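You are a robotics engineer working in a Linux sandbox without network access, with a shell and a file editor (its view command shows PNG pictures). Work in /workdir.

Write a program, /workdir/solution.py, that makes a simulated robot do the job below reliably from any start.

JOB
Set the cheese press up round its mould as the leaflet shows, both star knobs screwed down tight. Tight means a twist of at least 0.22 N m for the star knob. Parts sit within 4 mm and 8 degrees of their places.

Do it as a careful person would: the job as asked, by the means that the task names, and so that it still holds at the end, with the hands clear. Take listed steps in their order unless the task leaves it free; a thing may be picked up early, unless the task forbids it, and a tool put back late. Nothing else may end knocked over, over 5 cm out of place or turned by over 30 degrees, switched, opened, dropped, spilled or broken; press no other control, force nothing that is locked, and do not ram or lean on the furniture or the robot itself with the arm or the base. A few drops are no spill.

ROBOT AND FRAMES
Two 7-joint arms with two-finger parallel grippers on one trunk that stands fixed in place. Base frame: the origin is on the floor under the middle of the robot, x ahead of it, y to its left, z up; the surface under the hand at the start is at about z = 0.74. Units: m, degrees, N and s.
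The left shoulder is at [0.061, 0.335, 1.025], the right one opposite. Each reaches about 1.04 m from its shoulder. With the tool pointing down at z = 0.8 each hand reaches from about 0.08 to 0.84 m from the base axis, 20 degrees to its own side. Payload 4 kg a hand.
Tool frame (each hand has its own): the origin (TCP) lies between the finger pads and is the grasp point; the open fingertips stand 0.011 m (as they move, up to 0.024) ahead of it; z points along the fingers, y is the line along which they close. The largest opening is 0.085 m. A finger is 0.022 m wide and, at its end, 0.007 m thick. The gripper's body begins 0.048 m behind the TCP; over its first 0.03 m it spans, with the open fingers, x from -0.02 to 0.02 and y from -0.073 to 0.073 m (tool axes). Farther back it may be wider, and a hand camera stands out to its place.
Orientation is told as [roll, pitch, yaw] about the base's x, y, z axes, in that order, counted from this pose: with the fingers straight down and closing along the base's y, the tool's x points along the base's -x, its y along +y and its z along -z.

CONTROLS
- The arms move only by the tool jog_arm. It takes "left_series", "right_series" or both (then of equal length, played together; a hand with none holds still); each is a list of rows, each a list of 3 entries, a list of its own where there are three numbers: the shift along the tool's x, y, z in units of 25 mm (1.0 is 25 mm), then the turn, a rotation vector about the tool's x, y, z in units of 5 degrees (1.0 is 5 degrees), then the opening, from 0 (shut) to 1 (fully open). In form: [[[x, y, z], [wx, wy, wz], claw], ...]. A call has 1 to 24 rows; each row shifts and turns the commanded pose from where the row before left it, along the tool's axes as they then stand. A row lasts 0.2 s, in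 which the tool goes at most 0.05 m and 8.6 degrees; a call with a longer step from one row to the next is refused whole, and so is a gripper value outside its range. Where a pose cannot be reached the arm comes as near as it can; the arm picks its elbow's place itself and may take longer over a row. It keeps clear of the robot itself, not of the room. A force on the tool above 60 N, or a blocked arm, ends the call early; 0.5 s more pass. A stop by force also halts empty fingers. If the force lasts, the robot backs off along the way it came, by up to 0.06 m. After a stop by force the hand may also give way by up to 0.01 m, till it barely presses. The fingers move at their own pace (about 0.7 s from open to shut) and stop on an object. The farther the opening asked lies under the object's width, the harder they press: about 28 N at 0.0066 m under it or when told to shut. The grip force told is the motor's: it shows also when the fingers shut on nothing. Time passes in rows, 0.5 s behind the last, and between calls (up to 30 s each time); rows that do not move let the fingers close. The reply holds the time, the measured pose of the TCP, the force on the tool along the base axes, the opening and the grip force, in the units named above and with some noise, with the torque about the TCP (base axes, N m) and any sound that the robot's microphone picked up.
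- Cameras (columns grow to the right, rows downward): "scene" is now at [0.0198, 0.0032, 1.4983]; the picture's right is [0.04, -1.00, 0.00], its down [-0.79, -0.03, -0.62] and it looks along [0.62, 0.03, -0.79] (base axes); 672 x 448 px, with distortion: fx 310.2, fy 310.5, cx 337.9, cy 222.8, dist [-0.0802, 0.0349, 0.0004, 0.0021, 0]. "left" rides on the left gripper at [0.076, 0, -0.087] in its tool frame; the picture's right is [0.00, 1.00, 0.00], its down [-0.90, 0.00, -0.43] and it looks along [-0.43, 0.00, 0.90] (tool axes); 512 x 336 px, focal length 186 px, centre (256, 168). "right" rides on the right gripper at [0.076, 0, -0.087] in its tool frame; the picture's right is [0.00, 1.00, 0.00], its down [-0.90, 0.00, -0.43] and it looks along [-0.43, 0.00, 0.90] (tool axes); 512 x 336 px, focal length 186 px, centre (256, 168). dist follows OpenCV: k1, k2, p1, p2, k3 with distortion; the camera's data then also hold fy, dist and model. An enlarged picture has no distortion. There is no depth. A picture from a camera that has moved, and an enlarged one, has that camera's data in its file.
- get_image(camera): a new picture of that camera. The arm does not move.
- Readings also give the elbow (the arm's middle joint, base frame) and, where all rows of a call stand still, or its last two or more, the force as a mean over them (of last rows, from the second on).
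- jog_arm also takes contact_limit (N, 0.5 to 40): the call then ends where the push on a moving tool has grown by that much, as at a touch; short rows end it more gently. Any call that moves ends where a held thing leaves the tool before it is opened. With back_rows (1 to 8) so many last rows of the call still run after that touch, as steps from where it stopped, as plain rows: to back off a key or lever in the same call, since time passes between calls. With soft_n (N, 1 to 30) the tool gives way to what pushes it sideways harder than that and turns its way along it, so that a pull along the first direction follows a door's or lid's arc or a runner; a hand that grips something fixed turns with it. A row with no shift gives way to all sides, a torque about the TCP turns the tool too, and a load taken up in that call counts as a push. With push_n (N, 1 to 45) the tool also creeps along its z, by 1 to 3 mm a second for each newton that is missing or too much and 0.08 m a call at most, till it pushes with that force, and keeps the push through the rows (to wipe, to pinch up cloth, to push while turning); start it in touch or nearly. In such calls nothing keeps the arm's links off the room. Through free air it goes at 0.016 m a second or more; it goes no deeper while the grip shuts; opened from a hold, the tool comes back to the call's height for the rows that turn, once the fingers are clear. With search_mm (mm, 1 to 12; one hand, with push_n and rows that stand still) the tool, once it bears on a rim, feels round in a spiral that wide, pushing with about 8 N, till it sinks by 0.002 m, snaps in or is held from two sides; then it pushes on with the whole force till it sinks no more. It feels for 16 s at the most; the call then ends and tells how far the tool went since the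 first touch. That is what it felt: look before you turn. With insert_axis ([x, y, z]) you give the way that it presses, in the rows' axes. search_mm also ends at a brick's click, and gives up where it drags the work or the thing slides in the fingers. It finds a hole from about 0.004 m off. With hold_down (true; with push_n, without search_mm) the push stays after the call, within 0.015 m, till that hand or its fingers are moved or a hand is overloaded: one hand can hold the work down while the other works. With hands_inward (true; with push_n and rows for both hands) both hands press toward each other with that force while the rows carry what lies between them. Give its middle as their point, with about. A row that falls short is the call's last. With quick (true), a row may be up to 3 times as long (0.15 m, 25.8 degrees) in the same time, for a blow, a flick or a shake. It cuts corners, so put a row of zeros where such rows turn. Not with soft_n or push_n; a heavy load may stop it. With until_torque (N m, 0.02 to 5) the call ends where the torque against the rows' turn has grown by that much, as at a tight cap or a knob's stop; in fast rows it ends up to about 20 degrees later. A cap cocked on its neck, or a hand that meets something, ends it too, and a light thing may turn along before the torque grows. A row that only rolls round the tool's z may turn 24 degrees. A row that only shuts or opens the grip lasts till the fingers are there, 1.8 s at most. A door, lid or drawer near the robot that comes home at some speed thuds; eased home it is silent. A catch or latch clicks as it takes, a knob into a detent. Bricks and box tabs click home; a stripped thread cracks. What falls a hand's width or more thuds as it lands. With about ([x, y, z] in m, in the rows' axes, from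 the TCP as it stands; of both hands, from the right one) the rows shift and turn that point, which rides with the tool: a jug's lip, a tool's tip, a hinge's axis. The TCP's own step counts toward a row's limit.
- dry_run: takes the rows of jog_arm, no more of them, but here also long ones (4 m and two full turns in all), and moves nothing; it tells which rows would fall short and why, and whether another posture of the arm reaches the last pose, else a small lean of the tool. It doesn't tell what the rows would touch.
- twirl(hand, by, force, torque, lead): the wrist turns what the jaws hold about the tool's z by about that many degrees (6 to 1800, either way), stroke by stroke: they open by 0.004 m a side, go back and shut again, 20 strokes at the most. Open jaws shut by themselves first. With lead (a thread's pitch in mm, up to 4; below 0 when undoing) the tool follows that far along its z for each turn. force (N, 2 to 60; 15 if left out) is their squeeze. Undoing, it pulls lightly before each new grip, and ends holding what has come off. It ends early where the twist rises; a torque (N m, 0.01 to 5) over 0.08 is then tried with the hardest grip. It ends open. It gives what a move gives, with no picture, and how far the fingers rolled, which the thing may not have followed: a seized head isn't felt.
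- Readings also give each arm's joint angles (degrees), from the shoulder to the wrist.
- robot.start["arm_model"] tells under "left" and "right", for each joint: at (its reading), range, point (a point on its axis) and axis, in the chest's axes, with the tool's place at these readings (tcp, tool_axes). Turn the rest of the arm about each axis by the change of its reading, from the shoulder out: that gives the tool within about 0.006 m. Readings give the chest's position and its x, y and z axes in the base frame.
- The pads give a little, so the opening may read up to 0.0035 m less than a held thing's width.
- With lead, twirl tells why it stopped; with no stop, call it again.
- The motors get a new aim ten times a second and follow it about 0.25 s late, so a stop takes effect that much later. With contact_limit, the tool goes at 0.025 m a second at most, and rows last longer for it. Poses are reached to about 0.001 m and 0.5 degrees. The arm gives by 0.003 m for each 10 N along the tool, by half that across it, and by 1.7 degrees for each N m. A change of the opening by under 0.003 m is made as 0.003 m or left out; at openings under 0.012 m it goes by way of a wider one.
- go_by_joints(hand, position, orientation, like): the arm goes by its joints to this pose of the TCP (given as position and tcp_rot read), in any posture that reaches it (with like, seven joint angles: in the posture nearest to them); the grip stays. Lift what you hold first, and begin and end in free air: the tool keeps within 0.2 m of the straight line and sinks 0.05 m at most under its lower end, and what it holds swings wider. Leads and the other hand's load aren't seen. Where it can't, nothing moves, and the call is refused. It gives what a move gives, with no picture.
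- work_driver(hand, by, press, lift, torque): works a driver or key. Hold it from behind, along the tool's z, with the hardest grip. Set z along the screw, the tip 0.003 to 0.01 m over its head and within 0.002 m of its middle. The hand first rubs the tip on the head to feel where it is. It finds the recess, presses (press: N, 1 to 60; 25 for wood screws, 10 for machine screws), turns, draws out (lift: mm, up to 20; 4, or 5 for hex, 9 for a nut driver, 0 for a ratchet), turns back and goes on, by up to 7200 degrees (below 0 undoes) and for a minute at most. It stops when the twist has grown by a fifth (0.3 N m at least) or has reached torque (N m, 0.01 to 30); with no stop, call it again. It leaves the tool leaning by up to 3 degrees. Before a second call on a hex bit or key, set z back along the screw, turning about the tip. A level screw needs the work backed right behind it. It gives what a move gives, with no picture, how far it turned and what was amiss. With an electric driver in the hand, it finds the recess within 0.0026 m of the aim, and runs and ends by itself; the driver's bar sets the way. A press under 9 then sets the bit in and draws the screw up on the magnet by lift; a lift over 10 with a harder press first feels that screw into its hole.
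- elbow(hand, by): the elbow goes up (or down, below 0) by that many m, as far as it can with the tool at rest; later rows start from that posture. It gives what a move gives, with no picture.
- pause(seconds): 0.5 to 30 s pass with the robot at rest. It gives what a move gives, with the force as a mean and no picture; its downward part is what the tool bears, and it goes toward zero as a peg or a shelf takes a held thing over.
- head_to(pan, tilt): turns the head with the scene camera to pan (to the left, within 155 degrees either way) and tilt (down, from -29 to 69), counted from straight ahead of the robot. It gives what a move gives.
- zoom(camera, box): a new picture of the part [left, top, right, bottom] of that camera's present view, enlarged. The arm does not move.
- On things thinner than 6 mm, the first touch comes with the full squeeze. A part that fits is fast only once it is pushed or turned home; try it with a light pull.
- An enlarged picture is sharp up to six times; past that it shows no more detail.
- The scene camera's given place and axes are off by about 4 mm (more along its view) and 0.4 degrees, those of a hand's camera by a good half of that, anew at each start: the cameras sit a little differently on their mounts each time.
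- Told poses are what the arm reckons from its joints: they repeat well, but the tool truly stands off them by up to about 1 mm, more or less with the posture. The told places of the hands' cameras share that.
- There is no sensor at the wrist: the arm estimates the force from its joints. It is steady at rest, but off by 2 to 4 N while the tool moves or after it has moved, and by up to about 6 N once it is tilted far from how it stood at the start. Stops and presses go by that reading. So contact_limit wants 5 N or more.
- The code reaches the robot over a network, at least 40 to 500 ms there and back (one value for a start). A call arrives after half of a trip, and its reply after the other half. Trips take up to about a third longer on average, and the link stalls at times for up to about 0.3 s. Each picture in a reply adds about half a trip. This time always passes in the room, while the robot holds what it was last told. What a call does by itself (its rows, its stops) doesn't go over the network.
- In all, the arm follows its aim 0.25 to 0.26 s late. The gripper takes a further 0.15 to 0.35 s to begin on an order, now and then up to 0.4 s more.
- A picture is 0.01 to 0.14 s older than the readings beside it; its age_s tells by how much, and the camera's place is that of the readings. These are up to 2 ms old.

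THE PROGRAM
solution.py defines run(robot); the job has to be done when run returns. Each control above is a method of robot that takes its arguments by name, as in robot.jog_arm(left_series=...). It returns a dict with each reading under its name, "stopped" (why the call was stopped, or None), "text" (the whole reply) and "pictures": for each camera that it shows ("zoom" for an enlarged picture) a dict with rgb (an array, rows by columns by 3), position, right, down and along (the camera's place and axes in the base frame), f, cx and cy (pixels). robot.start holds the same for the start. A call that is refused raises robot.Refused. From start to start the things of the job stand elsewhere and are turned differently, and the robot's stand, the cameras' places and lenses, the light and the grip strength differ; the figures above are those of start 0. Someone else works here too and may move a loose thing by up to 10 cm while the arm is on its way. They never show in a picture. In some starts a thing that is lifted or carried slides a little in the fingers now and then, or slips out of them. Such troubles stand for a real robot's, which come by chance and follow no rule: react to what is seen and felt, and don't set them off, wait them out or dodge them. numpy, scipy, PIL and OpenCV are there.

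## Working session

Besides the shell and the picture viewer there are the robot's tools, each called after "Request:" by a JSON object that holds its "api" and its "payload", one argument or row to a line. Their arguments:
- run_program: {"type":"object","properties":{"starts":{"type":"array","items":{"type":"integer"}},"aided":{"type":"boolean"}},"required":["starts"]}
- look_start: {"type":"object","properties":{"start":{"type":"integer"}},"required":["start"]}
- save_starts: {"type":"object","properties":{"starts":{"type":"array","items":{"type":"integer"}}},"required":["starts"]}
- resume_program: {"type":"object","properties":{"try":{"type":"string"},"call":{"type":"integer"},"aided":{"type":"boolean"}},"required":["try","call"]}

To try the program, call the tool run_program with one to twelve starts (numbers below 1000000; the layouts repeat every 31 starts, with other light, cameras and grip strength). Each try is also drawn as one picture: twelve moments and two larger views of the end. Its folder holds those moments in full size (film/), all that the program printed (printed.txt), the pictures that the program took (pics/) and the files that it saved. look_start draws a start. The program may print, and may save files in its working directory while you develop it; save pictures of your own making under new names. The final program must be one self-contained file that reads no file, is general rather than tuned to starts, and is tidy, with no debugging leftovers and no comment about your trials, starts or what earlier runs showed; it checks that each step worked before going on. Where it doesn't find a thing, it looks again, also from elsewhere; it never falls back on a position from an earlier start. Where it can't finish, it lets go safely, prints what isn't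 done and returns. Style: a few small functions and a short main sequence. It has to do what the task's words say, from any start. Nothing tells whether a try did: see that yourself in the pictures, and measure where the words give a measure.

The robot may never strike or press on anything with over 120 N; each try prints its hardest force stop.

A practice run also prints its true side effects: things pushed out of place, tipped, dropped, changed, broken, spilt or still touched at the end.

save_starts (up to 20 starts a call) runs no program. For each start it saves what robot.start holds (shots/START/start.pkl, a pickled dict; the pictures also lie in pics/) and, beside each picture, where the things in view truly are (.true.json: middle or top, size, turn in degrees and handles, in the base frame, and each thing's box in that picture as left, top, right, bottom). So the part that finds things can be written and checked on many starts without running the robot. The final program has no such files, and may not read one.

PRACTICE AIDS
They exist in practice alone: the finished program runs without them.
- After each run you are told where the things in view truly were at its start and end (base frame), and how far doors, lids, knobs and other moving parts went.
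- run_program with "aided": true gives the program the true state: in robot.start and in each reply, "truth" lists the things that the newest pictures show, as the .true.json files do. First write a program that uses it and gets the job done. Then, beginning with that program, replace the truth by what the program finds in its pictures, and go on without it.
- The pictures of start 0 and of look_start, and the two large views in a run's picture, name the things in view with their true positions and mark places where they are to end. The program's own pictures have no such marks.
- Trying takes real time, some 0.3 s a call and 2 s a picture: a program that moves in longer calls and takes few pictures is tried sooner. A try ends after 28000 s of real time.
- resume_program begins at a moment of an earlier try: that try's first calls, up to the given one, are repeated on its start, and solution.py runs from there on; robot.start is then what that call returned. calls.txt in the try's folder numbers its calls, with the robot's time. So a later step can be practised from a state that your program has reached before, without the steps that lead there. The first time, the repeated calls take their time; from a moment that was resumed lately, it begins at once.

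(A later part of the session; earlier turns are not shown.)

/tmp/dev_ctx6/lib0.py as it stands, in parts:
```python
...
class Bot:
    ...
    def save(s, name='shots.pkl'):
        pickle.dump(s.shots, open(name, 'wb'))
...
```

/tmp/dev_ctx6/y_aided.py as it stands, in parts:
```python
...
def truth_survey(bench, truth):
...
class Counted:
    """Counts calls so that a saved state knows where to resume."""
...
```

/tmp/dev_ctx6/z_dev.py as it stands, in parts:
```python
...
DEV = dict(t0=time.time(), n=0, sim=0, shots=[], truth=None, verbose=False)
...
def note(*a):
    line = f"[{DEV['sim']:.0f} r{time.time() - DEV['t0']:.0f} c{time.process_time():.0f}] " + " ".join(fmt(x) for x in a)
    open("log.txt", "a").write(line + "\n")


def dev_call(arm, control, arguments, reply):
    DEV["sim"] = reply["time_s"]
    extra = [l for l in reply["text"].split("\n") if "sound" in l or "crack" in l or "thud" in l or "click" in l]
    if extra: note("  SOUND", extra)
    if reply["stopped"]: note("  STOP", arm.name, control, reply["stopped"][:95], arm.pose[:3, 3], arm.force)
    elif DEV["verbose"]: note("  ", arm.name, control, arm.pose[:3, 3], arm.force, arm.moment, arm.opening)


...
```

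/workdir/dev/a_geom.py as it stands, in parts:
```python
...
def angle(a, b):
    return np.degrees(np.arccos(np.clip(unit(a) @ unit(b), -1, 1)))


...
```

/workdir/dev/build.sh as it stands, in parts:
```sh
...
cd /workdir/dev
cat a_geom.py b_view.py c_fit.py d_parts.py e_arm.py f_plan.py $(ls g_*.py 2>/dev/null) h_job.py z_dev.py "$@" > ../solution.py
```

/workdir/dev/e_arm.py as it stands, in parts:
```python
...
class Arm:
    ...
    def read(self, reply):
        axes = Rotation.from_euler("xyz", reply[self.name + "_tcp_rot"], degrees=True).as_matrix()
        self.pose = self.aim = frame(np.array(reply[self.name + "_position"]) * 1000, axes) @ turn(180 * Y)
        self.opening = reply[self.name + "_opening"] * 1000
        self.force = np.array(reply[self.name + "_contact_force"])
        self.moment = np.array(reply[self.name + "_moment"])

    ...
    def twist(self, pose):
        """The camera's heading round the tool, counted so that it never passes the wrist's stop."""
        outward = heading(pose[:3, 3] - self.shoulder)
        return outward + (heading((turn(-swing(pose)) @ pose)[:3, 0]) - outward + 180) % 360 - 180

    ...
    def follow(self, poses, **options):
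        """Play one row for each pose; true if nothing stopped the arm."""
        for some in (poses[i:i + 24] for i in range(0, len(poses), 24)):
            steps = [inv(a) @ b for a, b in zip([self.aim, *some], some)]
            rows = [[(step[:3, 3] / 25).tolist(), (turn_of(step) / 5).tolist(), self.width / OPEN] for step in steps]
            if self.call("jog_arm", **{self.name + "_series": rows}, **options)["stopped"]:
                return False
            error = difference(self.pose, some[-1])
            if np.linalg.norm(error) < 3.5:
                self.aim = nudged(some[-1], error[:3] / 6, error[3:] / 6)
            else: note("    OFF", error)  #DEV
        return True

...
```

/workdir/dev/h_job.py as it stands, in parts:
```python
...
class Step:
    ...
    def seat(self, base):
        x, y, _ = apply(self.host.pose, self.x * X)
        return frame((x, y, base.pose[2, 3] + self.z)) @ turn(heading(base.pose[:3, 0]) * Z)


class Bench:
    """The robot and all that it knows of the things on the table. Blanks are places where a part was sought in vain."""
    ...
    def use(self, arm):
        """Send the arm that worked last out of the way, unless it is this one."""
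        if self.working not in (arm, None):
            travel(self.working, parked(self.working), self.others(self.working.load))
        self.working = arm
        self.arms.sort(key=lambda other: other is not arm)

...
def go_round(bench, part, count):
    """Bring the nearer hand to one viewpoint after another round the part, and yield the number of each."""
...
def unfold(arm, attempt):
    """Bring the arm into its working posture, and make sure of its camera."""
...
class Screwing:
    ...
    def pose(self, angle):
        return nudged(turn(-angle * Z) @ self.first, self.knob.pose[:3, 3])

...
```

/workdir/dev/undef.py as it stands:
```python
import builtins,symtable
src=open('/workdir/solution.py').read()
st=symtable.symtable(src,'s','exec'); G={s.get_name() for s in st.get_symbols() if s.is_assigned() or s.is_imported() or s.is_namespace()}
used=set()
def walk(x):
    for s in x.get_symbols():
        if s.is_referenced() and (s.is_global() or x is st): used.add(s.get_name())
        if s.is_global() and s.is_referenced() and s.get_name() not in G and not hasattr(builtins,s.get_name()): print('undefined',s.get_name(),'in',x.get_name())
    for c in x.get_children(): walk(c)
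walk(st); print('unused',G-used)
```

```bash
cd /workdir/dev; sed -n 330,600p h_job.py; cat y_aided.py; cat lg.sh
```

```text
        tool = turn(((heading(seat[:3, 0]) - heading((tool @ arm.hold)[:3, 0]) + 90) % 180 - 90) * Z) @ tool
    return nudged(tool, seat[:3, 3] - (tool @ arm.hold)[:3, 3])


def lower(arm, goal, mouth):
    """Lower the load through a mouth that lies so far above the goal; gives the height where it was stopped."""
    arm.move(raised(goal, mouth + 20), raised(goal, mouth + 4), step=12)
    note("above", difference(arm.pose, raised(goal, mouth + 4)))  #DEV
    heights = [mouth + 3]
    while heights[-1] > 0:
        heights.append(heights[-1] - (1 if heights[-1] > mouth - 6 else 1.3 if heights[-1] < 12 else 4))
    f0 = arm.force  #DEV
    arm.follow([raised(goal, height) for height in heights], contact_limit=6)
    note("lowered", difference(arm.pose, goal), f0, arm.force, arm.moment)  #DEV
    return arm.pose[2, 3] - goal[2, 3]


def feel_in(arm, goal):
    """Feel round for the opening that the load stands on; gives the height that is left."""
    arm.follow([arm.aim] * 2, push_n=6, search_mm=3, insert_axis=(-arm.pose[2, :3]).tolist())
    note("felt", difference(arm.pose, goal), arm.force, arm.moment)  #DEV
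    return arm.pose[2, 3] - goal[2, 3]


def put(bench, arm, step, tool):
    part, mouth = step.part, step.mouth - step.z
    hover = raised(tool, mouth + 28)
    if step.mouth > 70:
        hover = nudged(hover, -35 * X if part.spin == 180 else -15 * unit(tool[:3, 0] * (1, 1, 0)))
    for attempt in range(3):
        travel(arm, hover, bench.others(part))
        step.reached = True
        measure_load(arm, attempt == 2)
        goal = aimed(arm, tool, measure_seat(bench, step))
        if lower(arm, goal, mouth) < 3 or attempt and feel_in(arm, goal) < 3:
            return let_go(arm)
        rise_clear(arm, bench.others(part))
    raise Trouble(f"the {part.name} does not go in")


def draw_off(arm):
    clear = backed_off(arm.aim, 25)
    arm.follow(arm.route([arm.aim, clear], 6) + arm.route([clear, raised(clear, 25)], 13) + [raised(clear, 25)] * 2)


def let_go(arm):
    part, arm.load = arm.load, None
    part.pose = arm.pose @ arm.hold
    arm.grip(opened(part))
    draw_off(arm)


def lay_down(bench, arm, tool):
    """Set the load down at that tool pose, or where it touches before."""
    rise_clear(arm, bench.others(arm.load))
    travel(arm, raised(tool, 35), bench.others(arm.load))
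    if arm.move(raised(tool, 8), step=4, contact_limit=6):
        arm.move(tool, step=1.3, contact_limit=6)
    note("laid", difference(arm.pose, tool), arm.force)  #DEV
    let_go(arm)


def free_hand(bench):
    """Put back whatever the working hand holds, and draw it clear."""
    arm = bench.working
    if arm and arm.load:
        lay_down(bench, arm, arm.source)
    elif arm:
        arm.grip(max(arm.opening, arm.width) + 8)
        rise_clear(arm, bench.others())


def turn_over(bench, part):
    """Set the part down so that it can be taken better."""
    others = bench.others(part)
    places = resting_places(bench.arms, part, bench.board, others)
    plan = 90 in part.tilts and plan_carry(bench.arms, part, side_pinches(part), places, 45, others)
    if not plan:
        raise Trouble(f"no way was found to take the {part.name}")
    arm, part.pose, taking, putting = plan
    take(bench, arm, part, taking)
    lay_down(bench, arm, putting)
    inspect(bench, part)


def carry(bench, step):
    part = step.part
    for _ in range(4):
        seats = [(0, step.seat(bench.base))]
        if plan := plan_carry(bench.arms, part, part.grips, seats, step.mouth - step.z + 30, bench.others(part)):
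            arm, part.pose, taking, putting = plan
            take(bench, arm, part, taking)
            return put(bench, arm, step, putting)
        turn_over(bench, part)
    raise Trouble(f"no way was found to carry the {part.name}")


def in_place(bench, step):
    """Whether the part is seen on its seat. What is on the rods may sit high or low while the pale bar is tipped."""
    inspect(bench, step.part)
    pose = step.part.pose = max(step.part.twins(), key=lambda pose: pose[2, 2])
    offset = pose[:3, 3] - step.seat(bench.base)[:3, 3]
    if np.linalg.norm(offset) < 40: note("placed", step.part.name, offset, angle(pose[:3, 2], Z))  #DEV
    aside, above = (6, 9.5) if step.x else (3.8, 3.8)
    return np.linalg.norm(offset[:2]) < aside and -15 < offset[2] < above and angle(pose[:3, 2], Z) < 8


def assemble(bench, step):
    """Bring the part to its place, and see that it sits there."""
    def action(attempt):
        if attempt:
            free_hand(bench)
            find_again(bench, step, attempt)
        if not in_place(bench, step):
            carry(bench, step)
            if not in_place(bench, step):
                raise Trouble(f"the {part.name} does not sit right")

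    part, z = step.part, BOARD + step.z
    persist(bench, action, f"the {part.name} could not be put in its place")
    part.pose = level(part.pose, min(z, part.pose[2, 3] + 1) if part.name == "knob" else z)
    bench.seated.append(part)


# ---------------------------------------------------------------- screwing down

def screwed(pose, pivot, by):
    return raised(swung(pose, pivot, by), -PITCH * by / 360)


class Screwing:
    """A hand at a knob, which it turns stroke by stroke. The angle is the hand's, within the arc open to it."""

    def __init__(self, bench, knob):
        self.bench, self.knob, self.angle = bench, knob, 0
        self.arm, first, self.arc = plan_strokes(bench.arms, knob, self.above(KNOB_SEAT), bench.others(knob))
        self.first = nudged(first, -knob.pose[:3, 3])
        bench.use(self.arm)
        self.arm.width = opened(knob)
        travel(self.arm, backed_off(self.pose(0), 30), bench.others())
        self.follow_base()
        self.follow_knob(0)
        if not self.arm.move(backed_off(self.pose(0), 25), self.pose(0), step=5, contact_limit=8):
            raise Trouble("the fingers met something beside the knob")

    def above(self, height):
        return self.knob.pose[2, 3] - self.bench.base.pose[2, 3] - height

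    def pose(self, angle):
        return nudged(turn(-angle * Z) @ self.first, self.knob.pose[:3, 3])

    def follow_base(self):
        return follow_base(self.bench, [self.bench.look_at_base()], 6, self.knob.middle, (0, -3, 3, 6, 9, 12, 15, 18))

    def follow_knob(self, expected):
        """Find the knob anew; gives the angle, near the one expected, by which it has gone on along its rod."""
        knob, pivot = self.knob, self.knob.middle
        views = [self.bench.look(knob, radius=32)]
        guesses = [screwed(knob.pose, pivot, expected + by) for by in range(-30, 30, 10)]
        pose, score = locate(knob.shape, guesses, views, grid((3, 3, 2), .8), stiff(2, (.05, .05, 10)), tries=3)
        went = expected + (30 - expected - difference(pose, knob.pose)[5]) % 60 - 30
        counted = screwed(knob.pose, pivot, went)
        note("  knob", score, went, difference(pose, counted)[:3], counted[2, 3] - BOARD)  #DEV
        dev_shot("knob", views, [(knob.shape, pose)])  #DEV
        if score < .3:
            raise Trouble("the knob is not where it was")
        knob.pose = level(pose, np.clip(counted[2, 3], pose[2, 3] - 1.5, pose[2, 3] + 1.5))
        return went

    def stroke(self, by, step):
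        """Grip, turn and let go; gives how far the hand, the knob and the base went, and whether the twist ended it."""
        arm, knob = self.arm, self.knob
        start = self.angle if self.angle + by <= self.arc else 0
        arm.follow([self.pose(a) for a in spaced(self.angle, start, 8)] + [self.pose(start)])
        arm.grip(0)
        if not -4 < arm.opening - knob.width < 4:
            raise Trouble("the fingers missed the knob")
        by, gripped = min(by, self.arc), self.pose(start)
        stopped = not arm.follow([screwed(gripped, knob.middle, a) for a in spaced(0, by, step)[1:]], until_torque=.55)
        turned = by / 2 - difference(arm.pose, swung(gripped, knob.middle, by / 2))[5]
        note("turned", turned, stopped, difference(arm.pose, screwed(gripped, knob.middle, turned))[:3], arm.force, arm.moment[2], arm.opening)  #DEV
        self.angle = start + turned
        arm.grip(opened(knob))
        dragged = self.follow_base()
        went = self.follow_knob(turned - dragged)
        dev_truth(self.bench, arm)  #DEV
        return turned, went, dragged, stopped

    def run_down(self, height):
        """Turn the knob briskly down to that height over the base's underside, or until it resists."""
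        for _ in range(90):
            left = self.above(height) / PITCH * 360
            if left < 20:
                return
            turned, went, dragged, stopped = self.stroke(left, 8)
            if abs(turned - went) > 22 or dragged > 4:
                return
        raise Trouble("the knob does not run down")

    def tighten(self):
        """Turn on in short strokes until the knob stands fast against the fingers' whole twist; gives how far it went."""
        total = resisted = 0
        while resisted < 55:
            turned, went, dragged, stopped = self.stroke(20, 2.5)
            total += went
            resisted = 55 if dragged > 4 and went < turned - 4 else 0 if went > 6 else resisted + (30 if stopped else turned)
            if total > 900:
                raise Trouble("the knob does not tighten")
        return total


def screw_down(bench, attempt):
    """The knobs get tight only against each other, so the first waits on the bar for the second."""
    if attempt:
        free_hand(bench)
        for step in bench.steps[-2:]:
            bench.seated = [part for part in bench.seated if part is not step.part]
            assemble(bench, step)
    first, second = (step.part for step in bench.steps[-2:])
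    hand = Screwing(bench, first)
    hand.run_down(KNOB_SEAT - .2)
    draw_off(hand.arm)
    for visit, knob in enumerate([second, first] * 3):
        hand = Screwing(bench, knob)
        hand.run_down(KNOB_SEAT)
        went = hand.tighten()
        draw_off(hand.arm)
        note("TIGHT", visit, went)  #DEV
        if visit and went < 15:
            return
    raise Trouble("the knobs do not stay tight")


# ---------------------------------------------------------------- the job

def withdraw(bench, attempt):
    free_hand(bench)
    bench.use(None)


def set_up_press(bench):
    for arm in bench.arms:
        persist(bench, partial(unfold, arm), f"the {arm.name} arm could not be made ready")
    persist(bench, partial(find_all, bench), "the press was not found")
    save_state(bench, "ready")  #DEV
    for step in bench.steps:
        assemble(bench, step)
        save_state(bench, step.part.name)  #DEV
    persist(bench, partial(screw_down, bench), "the knobs could not be tightened")


def run(robot):
    robot = Counted(robot)  #DEV
    bench = Bench(robot)
    try:
        set_up_press(bench)
        print("The press is set up and both knobs are tight.")
        note("DONE")  #DEV
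    except Trouble as trouble:
        missing = ", ".join(part.name for part in bench.loose()) or "none"
        print(f"Not done: {trouble}. The knobs are not tight. Parts not in place: {missing}.")
        note("FAILED", trouble)  #DEV
    with suppress(Trouble):
        persist(bench, partial(withdraw, bench), "the hands are not clear")
    print("real", time.time() - DEV["t0"], "cpu", time.process_time())  #DEV


NAMES = {"base": "cheese press base", "tray": "whey tray", "mould": "filled cheese mould", "follower": "blue follower disc", "pusher block": "pusher block",
         "pale bar": "pale pressure bar", "pin": "red gauge pin", "spring cup": "spring cup", "spring": "steel spring", "dark bar": "dark top bar",
         "knob": "star knob", "board": "grey parts board", "leaflet": "cheese press leaflet"}


def truth_survey(bench, truth):
    truth = sorted(truth, key=lambda t: -t["centre"][1])
    for part in bench.things:
        t = next((t for t in truth if t["name"] == NAMES[part.name]), None)
        if t is None and part.name == "leaflet":
            part.pose = bench.board.pose @ frame((0, -185, 0)) @ turn(20 * X); continue
        truth.remove(t)
        yaw = t["yaw"] + 180 if part.spin == 180 or part.name == "leaflet" else t["yaw"]
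        c = np.array(t["centre"]) * 1000
        part.pose = frame((c[0], c[1], c[2] - t["size"][2] * 500)) @ turn(yaw * Z)
        if part.name == "leaflet":
            part.pose = part.pose @ frame((0, 96, 0)) @ turn(20 * X)


def state(bench):
    return dict(poses=[None if t.pose is None else t.pose.tolist() for t in bench.things], seated=[bench.things.index(p) for p in bench.seated],
                arms=[dict(mount=a.mount.tolist(), width=a.width, off=a.lens_offset.tolist(), lens={k: float(a.lens[k]) for k in ("f", "cx", "cy")},
                           load=a.load and bench.things.index(a.load), hold=None if a.hold is None else a.hold.tolist()) for a in sorted(bench.arms, key=lambda a: a.name)],
                working=bench.working and bench.working.name, sim=DEV["sim"], head_fix=bench.head_fix.tolist(),
                scene={k: float(bench.robot.start["pictures"]["scene"][k]) for k in ("f", "cx", "cy")})


class Counted:
    """Counts calls so that a saved state knows where to resume."""
    def __init__(self, robot, first=0):
        self.robot, self.start, self.Refused, self.n, self.last_move = robot, robot.start, robot.Refused, first, first
    def __getattr__(self, name):
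        def call(**k):
            self.n += 1
            if name not in ("zoom", "get_image", "dry_run"): self.last_move = self.n
            return getattr(self.robot, name)(**k)
        return call


def save_state(bench, tag):
    open("states.txt", "a").write(repr(dict(state(bench), tag=tag, call=bench.robot.last_move)) + "\n")


def resumed(robot, st):
    robot = Counted(robot, st.get("call", 0))
    pics = {n: dict(a["lens"], rgb=np.zeros((336, 512, 3), np.uint8), right=X, down=Y, along=Z, position=Z) for n, a in zip(("left", "right"), st["arms"])}
    pics["scene"] = dict(st.get("scene") or {}, rgb=np.zeros((448, 672, 3), np.uint8))
    robot.start = dict(robot.start, pictures=pics)
    bench = Bench(robot)
    for t, p in zip(bench.things, st["poses"]): t.pose = None if p is None else np.array(p)
    bench.seated = [bench.things[i] for i in st["seated"]]
    for arm, a in zip(bench.arms, st["arms"]):
        arm.mount, arm.width, arm.lens_offset = np.array(a["mount"]), a["width"], np.array(a["off"])
        arm.load = a["load"] and bench.things[a["load"]]; arm.hold = None if a["hold"] is None else np.array(a["hold"])
    bench.working = next((a for a in bench.arms if a.name == st["working"]), None)
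    bench.head_fix = np.array(st["head_fix"])
    return bench


def aided_bench(robot):
    robot = Counted(robot)
    bench = Bench(robot)
    for arm in bench.arms: arm.calibrate(); unfold(arm)
    T = robot.get_image(camera="scene")["truth"]
    T = list(T) + [t for t in robot.start["truth"] if not any(u["name"] == t["name"] and np.allclose(u["centre"], t["centre"], atol=.005) for u in T)]
    truth_survey(bench, T)
    return bench
#!/bin/bash
# lg.sh run : the essentials of each log
for d in /workdir/runs/$1*; do echo "== $(basename $d): $(grep -c . $d/log.txt) lines; $(tail -1 $d/log.txt | cut -c1-80)"; grep -E "TROUBLE|FAILED|STOP|SOUND|OFF|TIGHT|felt|strokes" $d/log.txt | grep -v "torque grew" | sed -E 's/^\[([0-9]+) r[0-9]+ c[0-9]+\] +/\1 /; s/  +/ /g; s/jog_arm stopped in//; s/\((left|right) hand\)//; s/the force on the tool changed by as much as was asked; the comma?n?/contact/' | cut -c1-170; done
```

```bash
cd /workdir/runs/028_start93; ls | head -20; ls | wc -l; grep -n "OFF" log.txt | head -30; head -5 calls.txt; wc -l calls.txt
```

```text
calls.txt
film
film.png
log.txt
pics
printed.txt
solution.py
states.txt
v001_base.jpg
v002_base.jpg
v003_survey.jpg
v004_see_tray.jpg
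v005_see_tray.jpg
v006_check_tray.jpg
v007_held_tray.jpg
v008_base.jpg
v009_see_tray.jpg
v010_see_tray.jpg
v011_base.jpg
v012_base.jpg
303
189:[849 r1634 c257]     OFF [-1.9  -0.4  -4.8   0.1  -0.2   1.38]
191:[854 r1642 c257]     OFF [-0.64 -0.35 -4.52  0.05  0.06  0.02]
349:[1560 r3297 c365]     OFF [-13.69  21.15   1.81  -0.4   -0.11   0.1 ]
350:[1561 r3299 c366]     OFF [-12.09  20.95   1.31  -0.42   0.09  75.9 ]
355:[1582 r3321 c374]     OFF [-6.11 -8.81  0.52  0.22 -0.01  0.  ]
356:[1584 r3323 c374]     OFF [-5.01 -9.21  0.02  0.1   0.03 68.7 ]
362:[1606 r3347 c382]     OFF [-14.59  23.88   3.72  -0.1    0.03  -6.44]
365:[1609 r3352 c384]     OFF [-11.17  19.36  30.62  -0.52  -0.37  -4.24]
366:[1610 r3352 c384]     OFF [-9.67 19.56 29.02 -0.52 -0.38 -3.74]
368:[1614 r3356 c384]     OFF [ -9.67  19.76 -20.68  -0.51  -0.39  -7.2 ]
369:[1616 r3358 c384]     OFF [ -8.57  19.56 -19.58  -0.99  -0.43  69.8 ]
374:[1640 r3387 c396]     OFF [-5.54 -8.4   1.98  0.22 -0.01  0.1 ]
375:[1642 r3389 c396]     OFF [-3.14 -8.6   1.58  0.15 -0.18 65.1 ]
381:[1665 r3414 c405]     OFF [-12.32  22.24   3.31  -0.48   0.14  -5.29]
384:[1668 r3418 c407]     OFF [-11.78  23.26  33.21  -0.45   0.23  -4.79]
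385:[1668 r3419 c407]     OFF [-10.88  22.06  31.11  -0.45   0.23  -4.29]
387:[1673 r3422 c407]     OFF [ -9.98  21.86 -18.8   -0.58   0.14  -7.9 ]
388:[1674 r3424 c407]     OFF [ -9.28  22.36 -16.8   -0.42   0.23  69.2 ]
393:[1691 r3448 c419]     OFF [ 1.1   1.   -3.3  -0.35 -0.2   0.1 ]
394:[1699 r3453 c419]     OFF [-5.23 -9.16  0.03  0.31 -0.06 -0.1 ]
395:[1700 r3455 c419]     OFF [-3.43 -9.06  0.23  0.13 -0.08 68.5 ]
401:[1714 r3473 c428]     OFF [ 0.2  -1.3  -3.5   0.57 -0.21  0.1 ]
402:[1722 r3478 c428]     OFF [-14.13  22.09   2.15  -0.03  -0.1   -5.42]
405:[1725 r3483 c430]     OFF [-11.67  21.77  32.35  -0.1    0.03  -4.82]
406:[1726 r3483 c430]     OFF [-10.67  21.97  30.05  -0.1    0.03  -4.32]
408:[1731 r3487 c430]     OFF [-10.67  21.17 -19.25  -0.53  -0.08  -7.2 ]
409:[1732 r3489 c430]     OFF [ -9.37  22.27 -18.05  -0.59   0.11  69.6 ]
414:[1756 r3516 c441]     OFF [-5.95 -9.88 -0.81 -0.17  0.1   0.1 ]
415:[1758 r3518 c441]     OFF [ -3.75 -10.08  -0.41   0.07  -0.31  65.  ]
421:[1780 r3543 c450]     OFF [-11.51  22.26   3.98  -0.34  -0.11  -5.23]
1 0.1 s zoom
2 0.3 s zoom
3 2.2 s jog_arm
4 6.4 s go_by_joints
5 6.5 s zoom
842 calls.txt
```

```bash
cd /workdir/runs/028_start96; grep -n -E "OFF|TROUBLE" log.txt | cut -c1-200 | head -40; cat printed.txt | head -30
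```

```text
192:[864 r1490 c267] TROUBLE the knob slipped out
200:[924 r1576 c284]     OFF [ -3.92 -23.44 -16.08   0.1   -0.01 -15.09]
203:[928 r1586 c286]     OFF [ -1.05 -33.94  10.86   0.24  -0.18 -14.59]
205:[928 r1586 c286] TROUBLE the right arm refused to move: row 1 steps farther than a row can; nothing moved
207:[948 r1610 c287]     OFF [  0.86 -19.23  -6.17   2.14   2.69 -11.7 ]
215:[1002 r1698 c305]     OFF [ -3.79 -26.23 -16.08   0.13  -0.18 -17.55]
218:[1006 r1710 c307]     OFF [  1.49 -37.64   9.57  -0.3    0.01 -17.15]
220:[1006 r1710 c307] TROUBLE the right arm refused to move: row 1 steps farther than a row can; nothing moved
222:[1026 r1733 c308]     OFF [  0.58 -19.27  -6.77   1.92   2.49 -11.4 ]
229:[1069 r1796 c319]     OFF [ -5.16 -27.36 -16.68   0.21  -0.24 -20.16]
230:[1069 r1796 c319] TROUBLE the right arm refused to move: row 1 steps farther than a row can; nothing moved
233:[1089 r1819 c320]     OFF [  1.43 -12.49  -4.4    1.29   1.3   -7.41]
244:[1161 r1914 c340] TROUBLE the knob slipped out
245:[1167 r1919 c341]     OFF [  3.55 -27.96  -1.17   1.91   4.11 -15.22]
247:[1179 r1933 c344]     OFF [-25.08   2.27  11.12   4.99  -6.42  -0.14]
248:[1181 r1935 c344]     OFF [-23.78   1.77  11.22   8.36  -1.96 -76.98]
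250:[1190 r1949 c352]     OFF [ -16.58   -0.13    9.49   11.46    7.48 -168.35]
251:[1190 r1949 c352] TROUBLE the right arm refused to move: row 1 steps farther than a row can; nothing moved
252:[1194 r1952 c352]     OFF [   8.16  -40.06   12.64   20.91   19.48 -134.52]
261:[1272 r2050 c375]     OFF [ -4.77 -29.28 -26.28   0.19  -0.12 -30.67]
264:[1275 r2057 c377]     OFF [  6.4  -37.69  -1.13  -0.06  -0.24 -30.27]
266:[1275 r2058 c377] TROUBLE the right arm refused to move: row 1 steps farther than a row can; nothing moved
268:[1295 r2082 c378]     OFF [  2.45 -13.04  -3.13   1.41   2.04  -9.11]
276:[1368 r2165 c396]     OFF [ -6.16 -28.25 -26.08   0.17   0.11 -29.92]
279:[1372 r2173 c398]     OFF [  4.7  -36.23  -1.47   0.35  -0.18 -29.12]
281:[1372 r2173 c398] TROUBLE the right arm refused to move: row 1 steps farther than a row can; nothing moved
284:[1375 r2177 c398] TROUBLE the knob slipped out
Trying again: the knob slipped out.
Trying again: the right arm refused to move: row 1 steps farther than a row can; nothing moved.
Trying again: the right arm refused to move: row 1 steps farther than a row can; nothing moved.
Trying again: the right arm refused to move: row 1 steps farther than a row can; nothing moved.
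Trying again: the knob slipped out.
Trying again: the right arm refused to move: row 1 steps farther than a row can; nothing moved.
Trying again: the right arm refused to move: row 1 steps farther than a row can; nothing moved.
Trying again: the right arm refused to move: row 1 steps farther than a row can; nothing moved.
Trying again: the knob slipped out.
Not done: the knob could not be put in its place. The knobs are not tight. Parts not in place: knob.
real 2182.547297477722 cpu 398.541003721
```

```bash
cd /workdir/runs/028_start93; sed -n 325,372p log.txt | cut -c1-230; echo; cd ../028_start96; sed -n 183,215p log.txt | cut -c1-230
```

```text
[1454 r3132 c342] turned 19.80 False [ 0.12 -0.35  0.11] [ 0.8 -2.4  0.9] 0.09 32.80
[1456 r3137 c343]   base 0.72 [ 0.15  0.31  0.   -0.   -0.   -0.02]
[1456 r3139 c343]   knob 0.68 19.59 [-0.18 -0.27  0.57] 155.81
[1456 r3139 c343]    truth []
[1463 r3158 c344] turned 19.50 False [-0.28 -0.21  0.18] [-1.4  0.6  0.4] 0.05 32.80
[1465 r3164 c344]   base 0.64 [-0.02  0.42 -0.    0.   -0.    0.01]
[1465 r3165 c345]   knob 0.69 19.69 [-0.1  -0.33  0.3 ] 155.75
[1465 r3165 c345]    truth []
[1472 r3185 c345]   STOP left jog_arm stopped in row 7 (left hand): the torque grew by the amount asked; the commanded pose is now th [630.9  82.9 935.3] [ 2.5 -0.9  0.8]
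[1472 r3185 c345] turned 12.90 True [0.55 0.61 0.12] [ 2.5 -0.9  0.8] -0.15 32.80
[1474 r3191 c346]   base 0.51 [-1.02  0.23 -0.    0.    0.   -1.42]
[1474 r3192 c346]   knob 0.69 11.38 [-0.04 -0.33  0.42] 155.71
[1474 r3192 c346]    truth []
[1481 r3214 c346]   STOP left jog_arm stopped in row 8 (left hand): the torque grew by the amount asked; the commanded pose is now th [629.6  77.2 935.2] [1.1 1.6 0.4]
[1481 r3214 c346] turned 15.10 True [-1.69 -5.25  0.07] [1.1 1.6 0.4] -0.16 32.80
[1483 r3219 c347]   base 0.24 [-21.46  -1.04   0.    -0.    -0.   -13.91]
[1483 r3219 c347] TROUBLE the base is not where it was
[1492 r3234 c354]   ends [(0, 0.57, 160), (179, 0.35, 42)]
[1492 r3234 c354] inspect knob 0.57 2 [629.83  76.11 906.44] 0.33 [-1.42 -6.3   0.74]
[1492 r3236 c355]   base 0.16 [-7.64 -8.06 -0.   -0.    0.   -5.72]
[1492 r3236 c355] TROUBLE the base is not where it was
[1515 r3254 c358]   base 0.19 [-5.04 -4.15  0.    0.   -0.    0.25]
[1524 r3269 c362]   survey base [(0.8, [620.0, -5.0, 834.0], 0)]
[1544 r3286 c365]   base 0.39 [ 0.71  0.2   0.   -0.   -0.    0.23]
[1560 r3297 c365]     OFF [-13.69  21.15   1.81  -0.4   -0.11   0.1 ]
[1561 r3299 c366]     OFF [-12.09  20.95   1.31  -0.42   0.09  75.9 ]
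[1561 r3306 c372]   ends [(0, 0.56, 155), (179, 0.39, 63)]
[1561 r3306 c372] inspect knob 0.56 2 [629.64  76.04 906.7 ] 0.33 [-1.66 -6.35  1.  ]
[1561 r3307 c373]   base 0.81 [-0.74  0.04 -0.   -0.   -0.    0.2 ]
[1561 r3307 c373] placed knob [-0.   -0.67 -7.3 ] 0.33
[1582 r3321 c374]     OFF [-6.11 -8.81  0.52  0.22 -0.01  0.  ]
[1584 r3323 c374]     OFF [-5.01 -9.21  0.02  0.1   0.03 68.7 ]
[1584 r3331 c380]   ends [(1, 0.52, 132), (179, 0.35, 38)]
[1584 r3331 c380] inspect knob 0.52 2 [610.23 -87.2  906.74] 0.61 [ 0.77 -1.03  0.24]
[1584 r3332 c382]   base 0.79 [ 0.25 -0.58  0.    0.   -0.   -0.21]
[1584 r3332 c382] placed knob [ 0.09  0.08 -7.26] 0.61
[1584 r3332 c382] strokes 3.47 left 0.00 76.54 210
[1606 r3347 c382]     OFF [-14.59  23.88   3.72  -0.1    0.03  -6.44]
[1606 r3348 c384]   base 0.65 [-0.27 -0.68 -0.   -0.   -0.    0.18]
[1606 r3350 c384]   knob 0.70 -0.20 [ 0.3   2.06 -0.9 ] 157.71
[1609 r3352 c384]     OFF [-11.17  19.36  30.62  -0.52  -0.37  -4.24]
[1610 r3352 c384]     OFF [-9.67 19.56 29.02 -0.52 -0.38 -3.74]
[1612 r3354 c384] TROUBLE the fingers missed the knob
[1614 r3356 c384]     OFF [ -9.67  19.76 -20.68  -0.51  -0.39  -7.2 ]
[1616 r3358 c384]     OFF [ -8.57  19.56 -19.58  -0.99  -0.43  69.8 ]
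[1616 r3368 c393]   ends [(1, 0.58, 93), (179, 0.51, 66)]
[1616 r3368 c393] inspect knob 0.58 2 [630.    77.18 906.92] 1.14 [ 0.08  0.16 -0.79]
[1616 r3370 c396]   base 0.65 [ 0.03 -0.2  -0.   -0.   -0.   -0.07]

[822 r1436 c259]   base 0.64 [ 0.06  0.79 -0.    0.    0.   -0.01]
[822 r1436 c259] placed knob [ 0.07 -1.   -0.14] 0.31
[846 r1468 c266]   ends [(0, 0.6, 178), (179, 0.37, 52)]
[846 r1468 c266] inspect knob 0.60 2 [ 518.64 -332.63  750.65] 0.13 [ 0.36 -0.62  0.6 ]
[846 r1470 c266] plan knob 0.32 (right 0.00 0.00 -35.00 92.07)
[855 r1477 c267] check knob 0.66 [-0.05 -0.03  0.83 -0.01  0.08 -0.01]
[860 r1484 c267] grip knob 34.00 [ 1.8 -0.6  1. ] [ 0.06  0.13 -0.38  0.06  0.08  0.1 ]
[864 r1490 c267]   SOUND ['heard: thud']
[864 r1490 c267]   STOP right jog_arm stopped in row 11 (right hand): the held thing left the tool; the commanded pose is now the mea [ 540.7 -200.3  907.6] [ 0.9 -1.1 -0.8]
[864 r1490 c267] TROUBLE the knob slipped out
[878 r1508 c270]   base 0.47 [ 0.92  0.37  0.    0.   -0.   -0.18]
[888 r1530 c276]   survey knob [(0.89, [535.0, -234.0, 760.0], 3)]
[904 r1551 c283]   ends [(0, 0.59, 171), (180, 0.36, 46)]
[904 r1551 c283] inspect knob 0.59 2 [ 536.02 -234.57  751.79] 0.20 [ 0.59 -1.01  1.49]
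[904 r1552 c283] plan knob 0.32 (right 0.00 0.00 -29.27 91.89)
[914 r1559 c284] check knob 0.64 [-0.12  0.12  1.27 -0.08  0.04 -0.05]
[918 r1566 c284] grip knob 34.00 [ 1.7 -1.  -0.2] [ 0.18  1.47 -0.08  0.05  0.09  0.07]
[924 r1576 c284]     OFF [ -3.92 -23.44 -16.08   0.1   -0.01 -15.09]
[924 r1579 c285] held knob SLID [(0.56, [0.2, -0.0, 0.1, -0.0, -0.4, 0.1]), (0.7, [1.5, -0.0, -1.4, -0.2, 0.2, 0.1])] 34.00
[924 r1583 c286]   base 0.69 [-0.69 -2.31 -0.   -0.   -0.    0.15]
[928 r1586 c286]     OFF [ -1.05 -33.94  10.86   0.24  -0.18 -14.59]
[928 r1586 c286] above [ -1.05 -33.94  10.86   0.24  -0.18 -14.59]
[928 r1586 c286] TROUBLE the right arm refused to move: row 1 steps farther than a row can; nothing moved
[937 r1600 c287] laid [-0.12 -0.33 -0.28 -0.05 -0.09  0.07] [-1.1 -0.5  2.1]
[948 r1610 c287]     OFF [  0.86 -19.23  -6.17   2.14   2.69 -11.7 ]
[956 r1623 c290]   base 0.46 [ 0.59  2.52 -0.    0.   -0.    0.21]
[966 r1645 c295]   survey knob [(0.91, [536.0, -234.0, 760.0], 3)]
[982 r1674 c304]   ends [(0, 0.63, 190), (180, 0.38, 56)]
[982 r1674 c304] inspect knob 0.63 2 [ 536.57 -235.02  751.4 ] 0.06 [ 0.65 -1.05  1.01]
[982 r1675 c304] plan knob 0.32 (right 0.00 0.00 -29.28 107.25)
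[992 r1683 c304] check knob 0.65 [-0.1  -0.04  1.31  0.02  0.07  0.02]
[996 r1690 c305] grip knob 34.00 [ 0.  -0.7  1.4] [ 0.33 -1.78 -0.38 -0.27 -0.08 -0.22]
[1002 r1698 c305]     OFF [ -3.79 -26.23 -16.08   0.13  -0.18 -17.55]
```

```bash
cd /workdir/runs/028_start93; awk '$2>1540 && $2<1620' calls.txt | cut -c1-200 | head -60; ls pics | tail -5; ls film
```

```text
634 1541.7 s jog_arm
635 1543.5 s jog_arm
636 1543.6 s zoom
637 1551.6 s jog_arm
638 1552.8 s jog_arm
639 1559.4 s jog_arm
640 1560.2 s jog_arm
641 1560.3 s zoom
642 1560.4 s zoom
643 1561.4 s jog_arm
644 1561.5 s zoom
645 1561.6 s zoom
646 1574.7 s jog_arm
647 1575.8 s jog_arm
648 1581.4 s jog_arm
649 1582.5 s jog_arm
650 1582.6 s zoom
651 1582.8 s zoom
652 1583.9 s jog_arm
653 1584.0 s zoom
654 1584.2 s zoom
655 1597.9 s jog_arm
656 1599.1 s jog_arm
657 1604.6 s jog_arm
658 1605.5 s jog_arm
659 1605.6 s zoom
660 1607.1 s zoom
661 1608.7 s jog_arm
662 1609.5 s jog_arm
663 1611.7 s jog_arm
664 1613.5 s jog_arm
665 1614.4 s jog_arm
666 1614.5 s zoom
667 1614.6 s zoom
668 1615.6 s jog_arm
669 1615.7 s zoom
670 1615.8 s zoom
889_zoom.png
895_zoom.json
895_zoom.png
896_zoom.json
896_zoom.png
00_0s.png
01_76s.png
02_139s.png
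03_206s.png
04_332s.png
05_463s.png
06_735s.png
07_1005s.png
08_1243s.png
09_1452s.png
10_1806s.png
11_2031s.png
```

```bash
cd /workdir/runs; ls 028_start96/film; python3 - <<'E'
from PIL import Image
import glob
fs=['028_start93/film/09_1452s.png','028_start93/film/10_1806s.png','028_start93/film/11_2031s.png']+sorted(glob.glob('028_start96/film/*'))[-4:-1]
ims=[Image.open(f).convert('RGB') for f in fs]
print([i.size for i in ims],fs)
w,h=ims[0].size
k=640/w
M=Image.new('RGB',(640*3,int(h*k)*2))
for i,im in enumerate(ims): M.paste(im.resize((640,int(h*k))),(640*(i%3),int(h*k)*(i//3)))
M.save('/tmp/m.png')
E
```

```text
00_0s.png
01_80s.png
02_106s.png
03_165s.png
04_240s.png
05_339s.png
06_426s.png
07_590s.png
08_836s.png
09_1107s.png
10_1231s.png
11_1383s.png
[(640, 400), (640, 400), (640, 400), (640, 400), (640, 400), (640, 400)] ['028_start93/film/09_1452s.png', '028_start93/film/10_1806s.png', '028_start93/film/11_2031s.png', '028_start96/film/08_836s.png', '028_start96/film/09_1107s.png', '028_start96/film/10_1231s.png']
```

View /tmp/m.png

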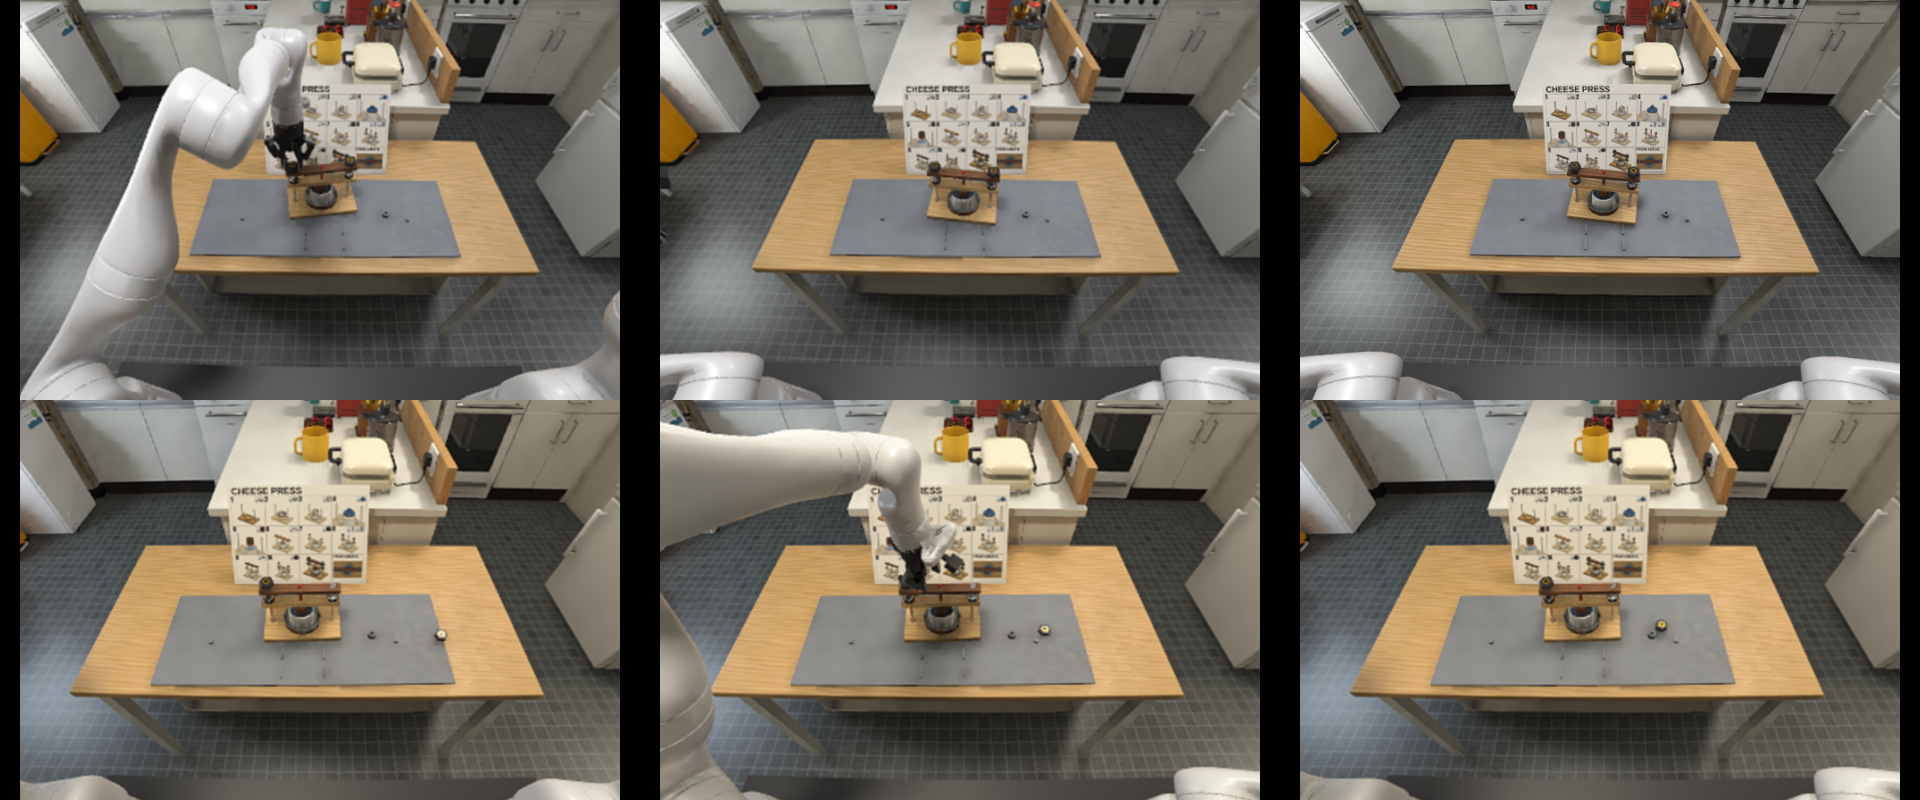

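```bash
cd /workdir/dev; cp -r /workdir/dev /tmp/dev_ctx7
python3 - <<'E'
import re
s=open('z_dev.py').read()
s=s.replace('''    DEV["sim"] = reply["time_s"]
''','''    DEV["sim"] = reply["time_s"]
    DEV["text"] = reply["text"]
    DEV["joints"] = np.array(reply[arm.name + "_joint angles"])
    open("joints.txt", "a").write(f"{DEV['sim']:.0f} {arm.name} {control} {DEV['joints'].round().astype(int).tolist()} el {(np.array(reply[arm.name + '_elbow']) * 1000).round().astype(int).tolist()} at {arm.pose[:3, 3].round().astype(int).tolist()} tw {arm.twist(arm.pose):.0f} lean {angle(arm.pose[:3, 2], -Z):.0f}\\n")
''')
open('z_dev.py','w').write(s)
s=open('e_arm.py').read()
s=s.replace('''note("    OFF", error)  #DEV''','''note("    OFF", self.name, error, DEV["joints"], [l[:200] for l in DEV["text"].split("\\n") if ": [" not in l and not l.startswith(("left_", "right_", "time_s"))])  #DEV''')
open('e_arm.py','w').write(s)
E
cat > x7.py <<'E'


def run(robot):
    robot = Counted(robot)
    bench = Bench(robot)
    for name in ("left", "right"):
        note(name, [(j["at"], j["range"]) for j in robot.start["arm_model"][name]["joints"]] if "joints" in robot.start["arm_model"][name] else robot.start["arm_model"][name])
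    for arm in bench.arms: unfold(arm, 0)
    T = robot.get_image(camera="scene")["truth"]
    T = list(T) + [t for t in robot.start["truth"] if not any(u["name"] == t["name"] and np.allclose(u["centre"], t["centre"], atol=.005) for u in T)]
    truth_survey(bench, T)
    left = bench.arms[0]
    knob = bench.steps[-2].part
    knob.pose = bench.steps[-2].seat(bench.base)
    for i in range(7):
        try:
            for _ in go_round(bench, knob, 2): pass
            for _ in go_round(bench, bench.base, 2): pass
            bench.use(None)
        except Trouble as t:
            note("TROUBLE", t)
E
./build.sh y_aided.py x7.py; python3 undef.py
```

```text
unused {'aided_bench', 'resumed', 'run'}
```

Request:
{"api": "run_program", "payload": {
  "starts": [93],
  "aided": true
}}

```text
start 93: the program ran to its end; ended at 205 s after 65 calls; force stops 0; side effects: none; picture: runs/029_start93/film.png
truly, at the start (base frame, m): cheese press base middle [0.635, -0.01, 0.834], turned -90.0 degrees; whey tray middle [0.466, 0.377, 0.76], turned -50.0 degrees; filled cheese mould middle [0.68, -0.195, 0.775], turned -90.0 degrees; blue follower disc middle [0.698, -0.375, 0.766], turned -165.0 degrees; pusher block middle [0.777, 0.307, 0.757], turned -40.0 degrees; pale pressure bar middle [0.533, -0.01, 0.765], turned -90.0 degrees; red gauge pin middle [0.59, -0.2, 0.782], turned -90.0 degrees; spring cup middle [0.481, 0.211, 0.755], turned -147.0 degrees; steel spring middle [0.598, 0.289, 0.765], turned 6.0 degrees; spring cup middle [0.471, -0.164, 0.755], turned 101.0 degrees; steel spring middle [0.629, -0.386, 0.765], turned -93.0 degrees; dark top bar middle [0.43, -0.087, 0.752], turned -95.0 degrees; star knob middle [0.575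, 0.132, 0.759], turned 117.0 degrees; star knob middle [0.533, -0.411, 0.751], turned 110.0 degrees; grey parts board middle [0.595, -0.01, 0.752], turned -90.0 degrees; cheese press leaflet middle [0.871, -0.014, 0.873], turned -89.0 degrees
truly, at the end (base frame, m): cheese press base middle [0.635, -0.01, 0.834], turned -90.0 degrees; whey tray middle [0.466, 0.377, 0.76], turned -50.0 degrees; filled cheese mould middle [0.68, -0.195, 0.775], turned -90.0 degrees; blue follower disc middle [0.698, -0.375, 0.766], turned -165.0 degrees; pusher block middle [0.777, 0.307, 0.757], turned -40.0 degrees; pale pressure bar middle [0.533, -0.01, 0.765], turned -90.0 degrees; red gauge pin middle [0.59, -0.2, 0.782], turned -90.0 degrees; spring cup middle [0.481, 0.211, 0.755], turned -147.0 degrees; steel spring middle [0.598, 0.289, 0.765], turned 6.0 degrees; spring cup middle [0.471, -0.164, 0.755], turned 101.0 degrees; steel spring middle [0.629, -0.386, 0.765], turned -93.0 degrees; dark top bar middle [0.43, -0.087, 0.752], turned -95.0 degrees; star knob middle [0.575, 0.132, 0.759], turned 117.0 degrees; star knob middle [0.533, -0.411, 0.751], turned 110.0 degrees
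```

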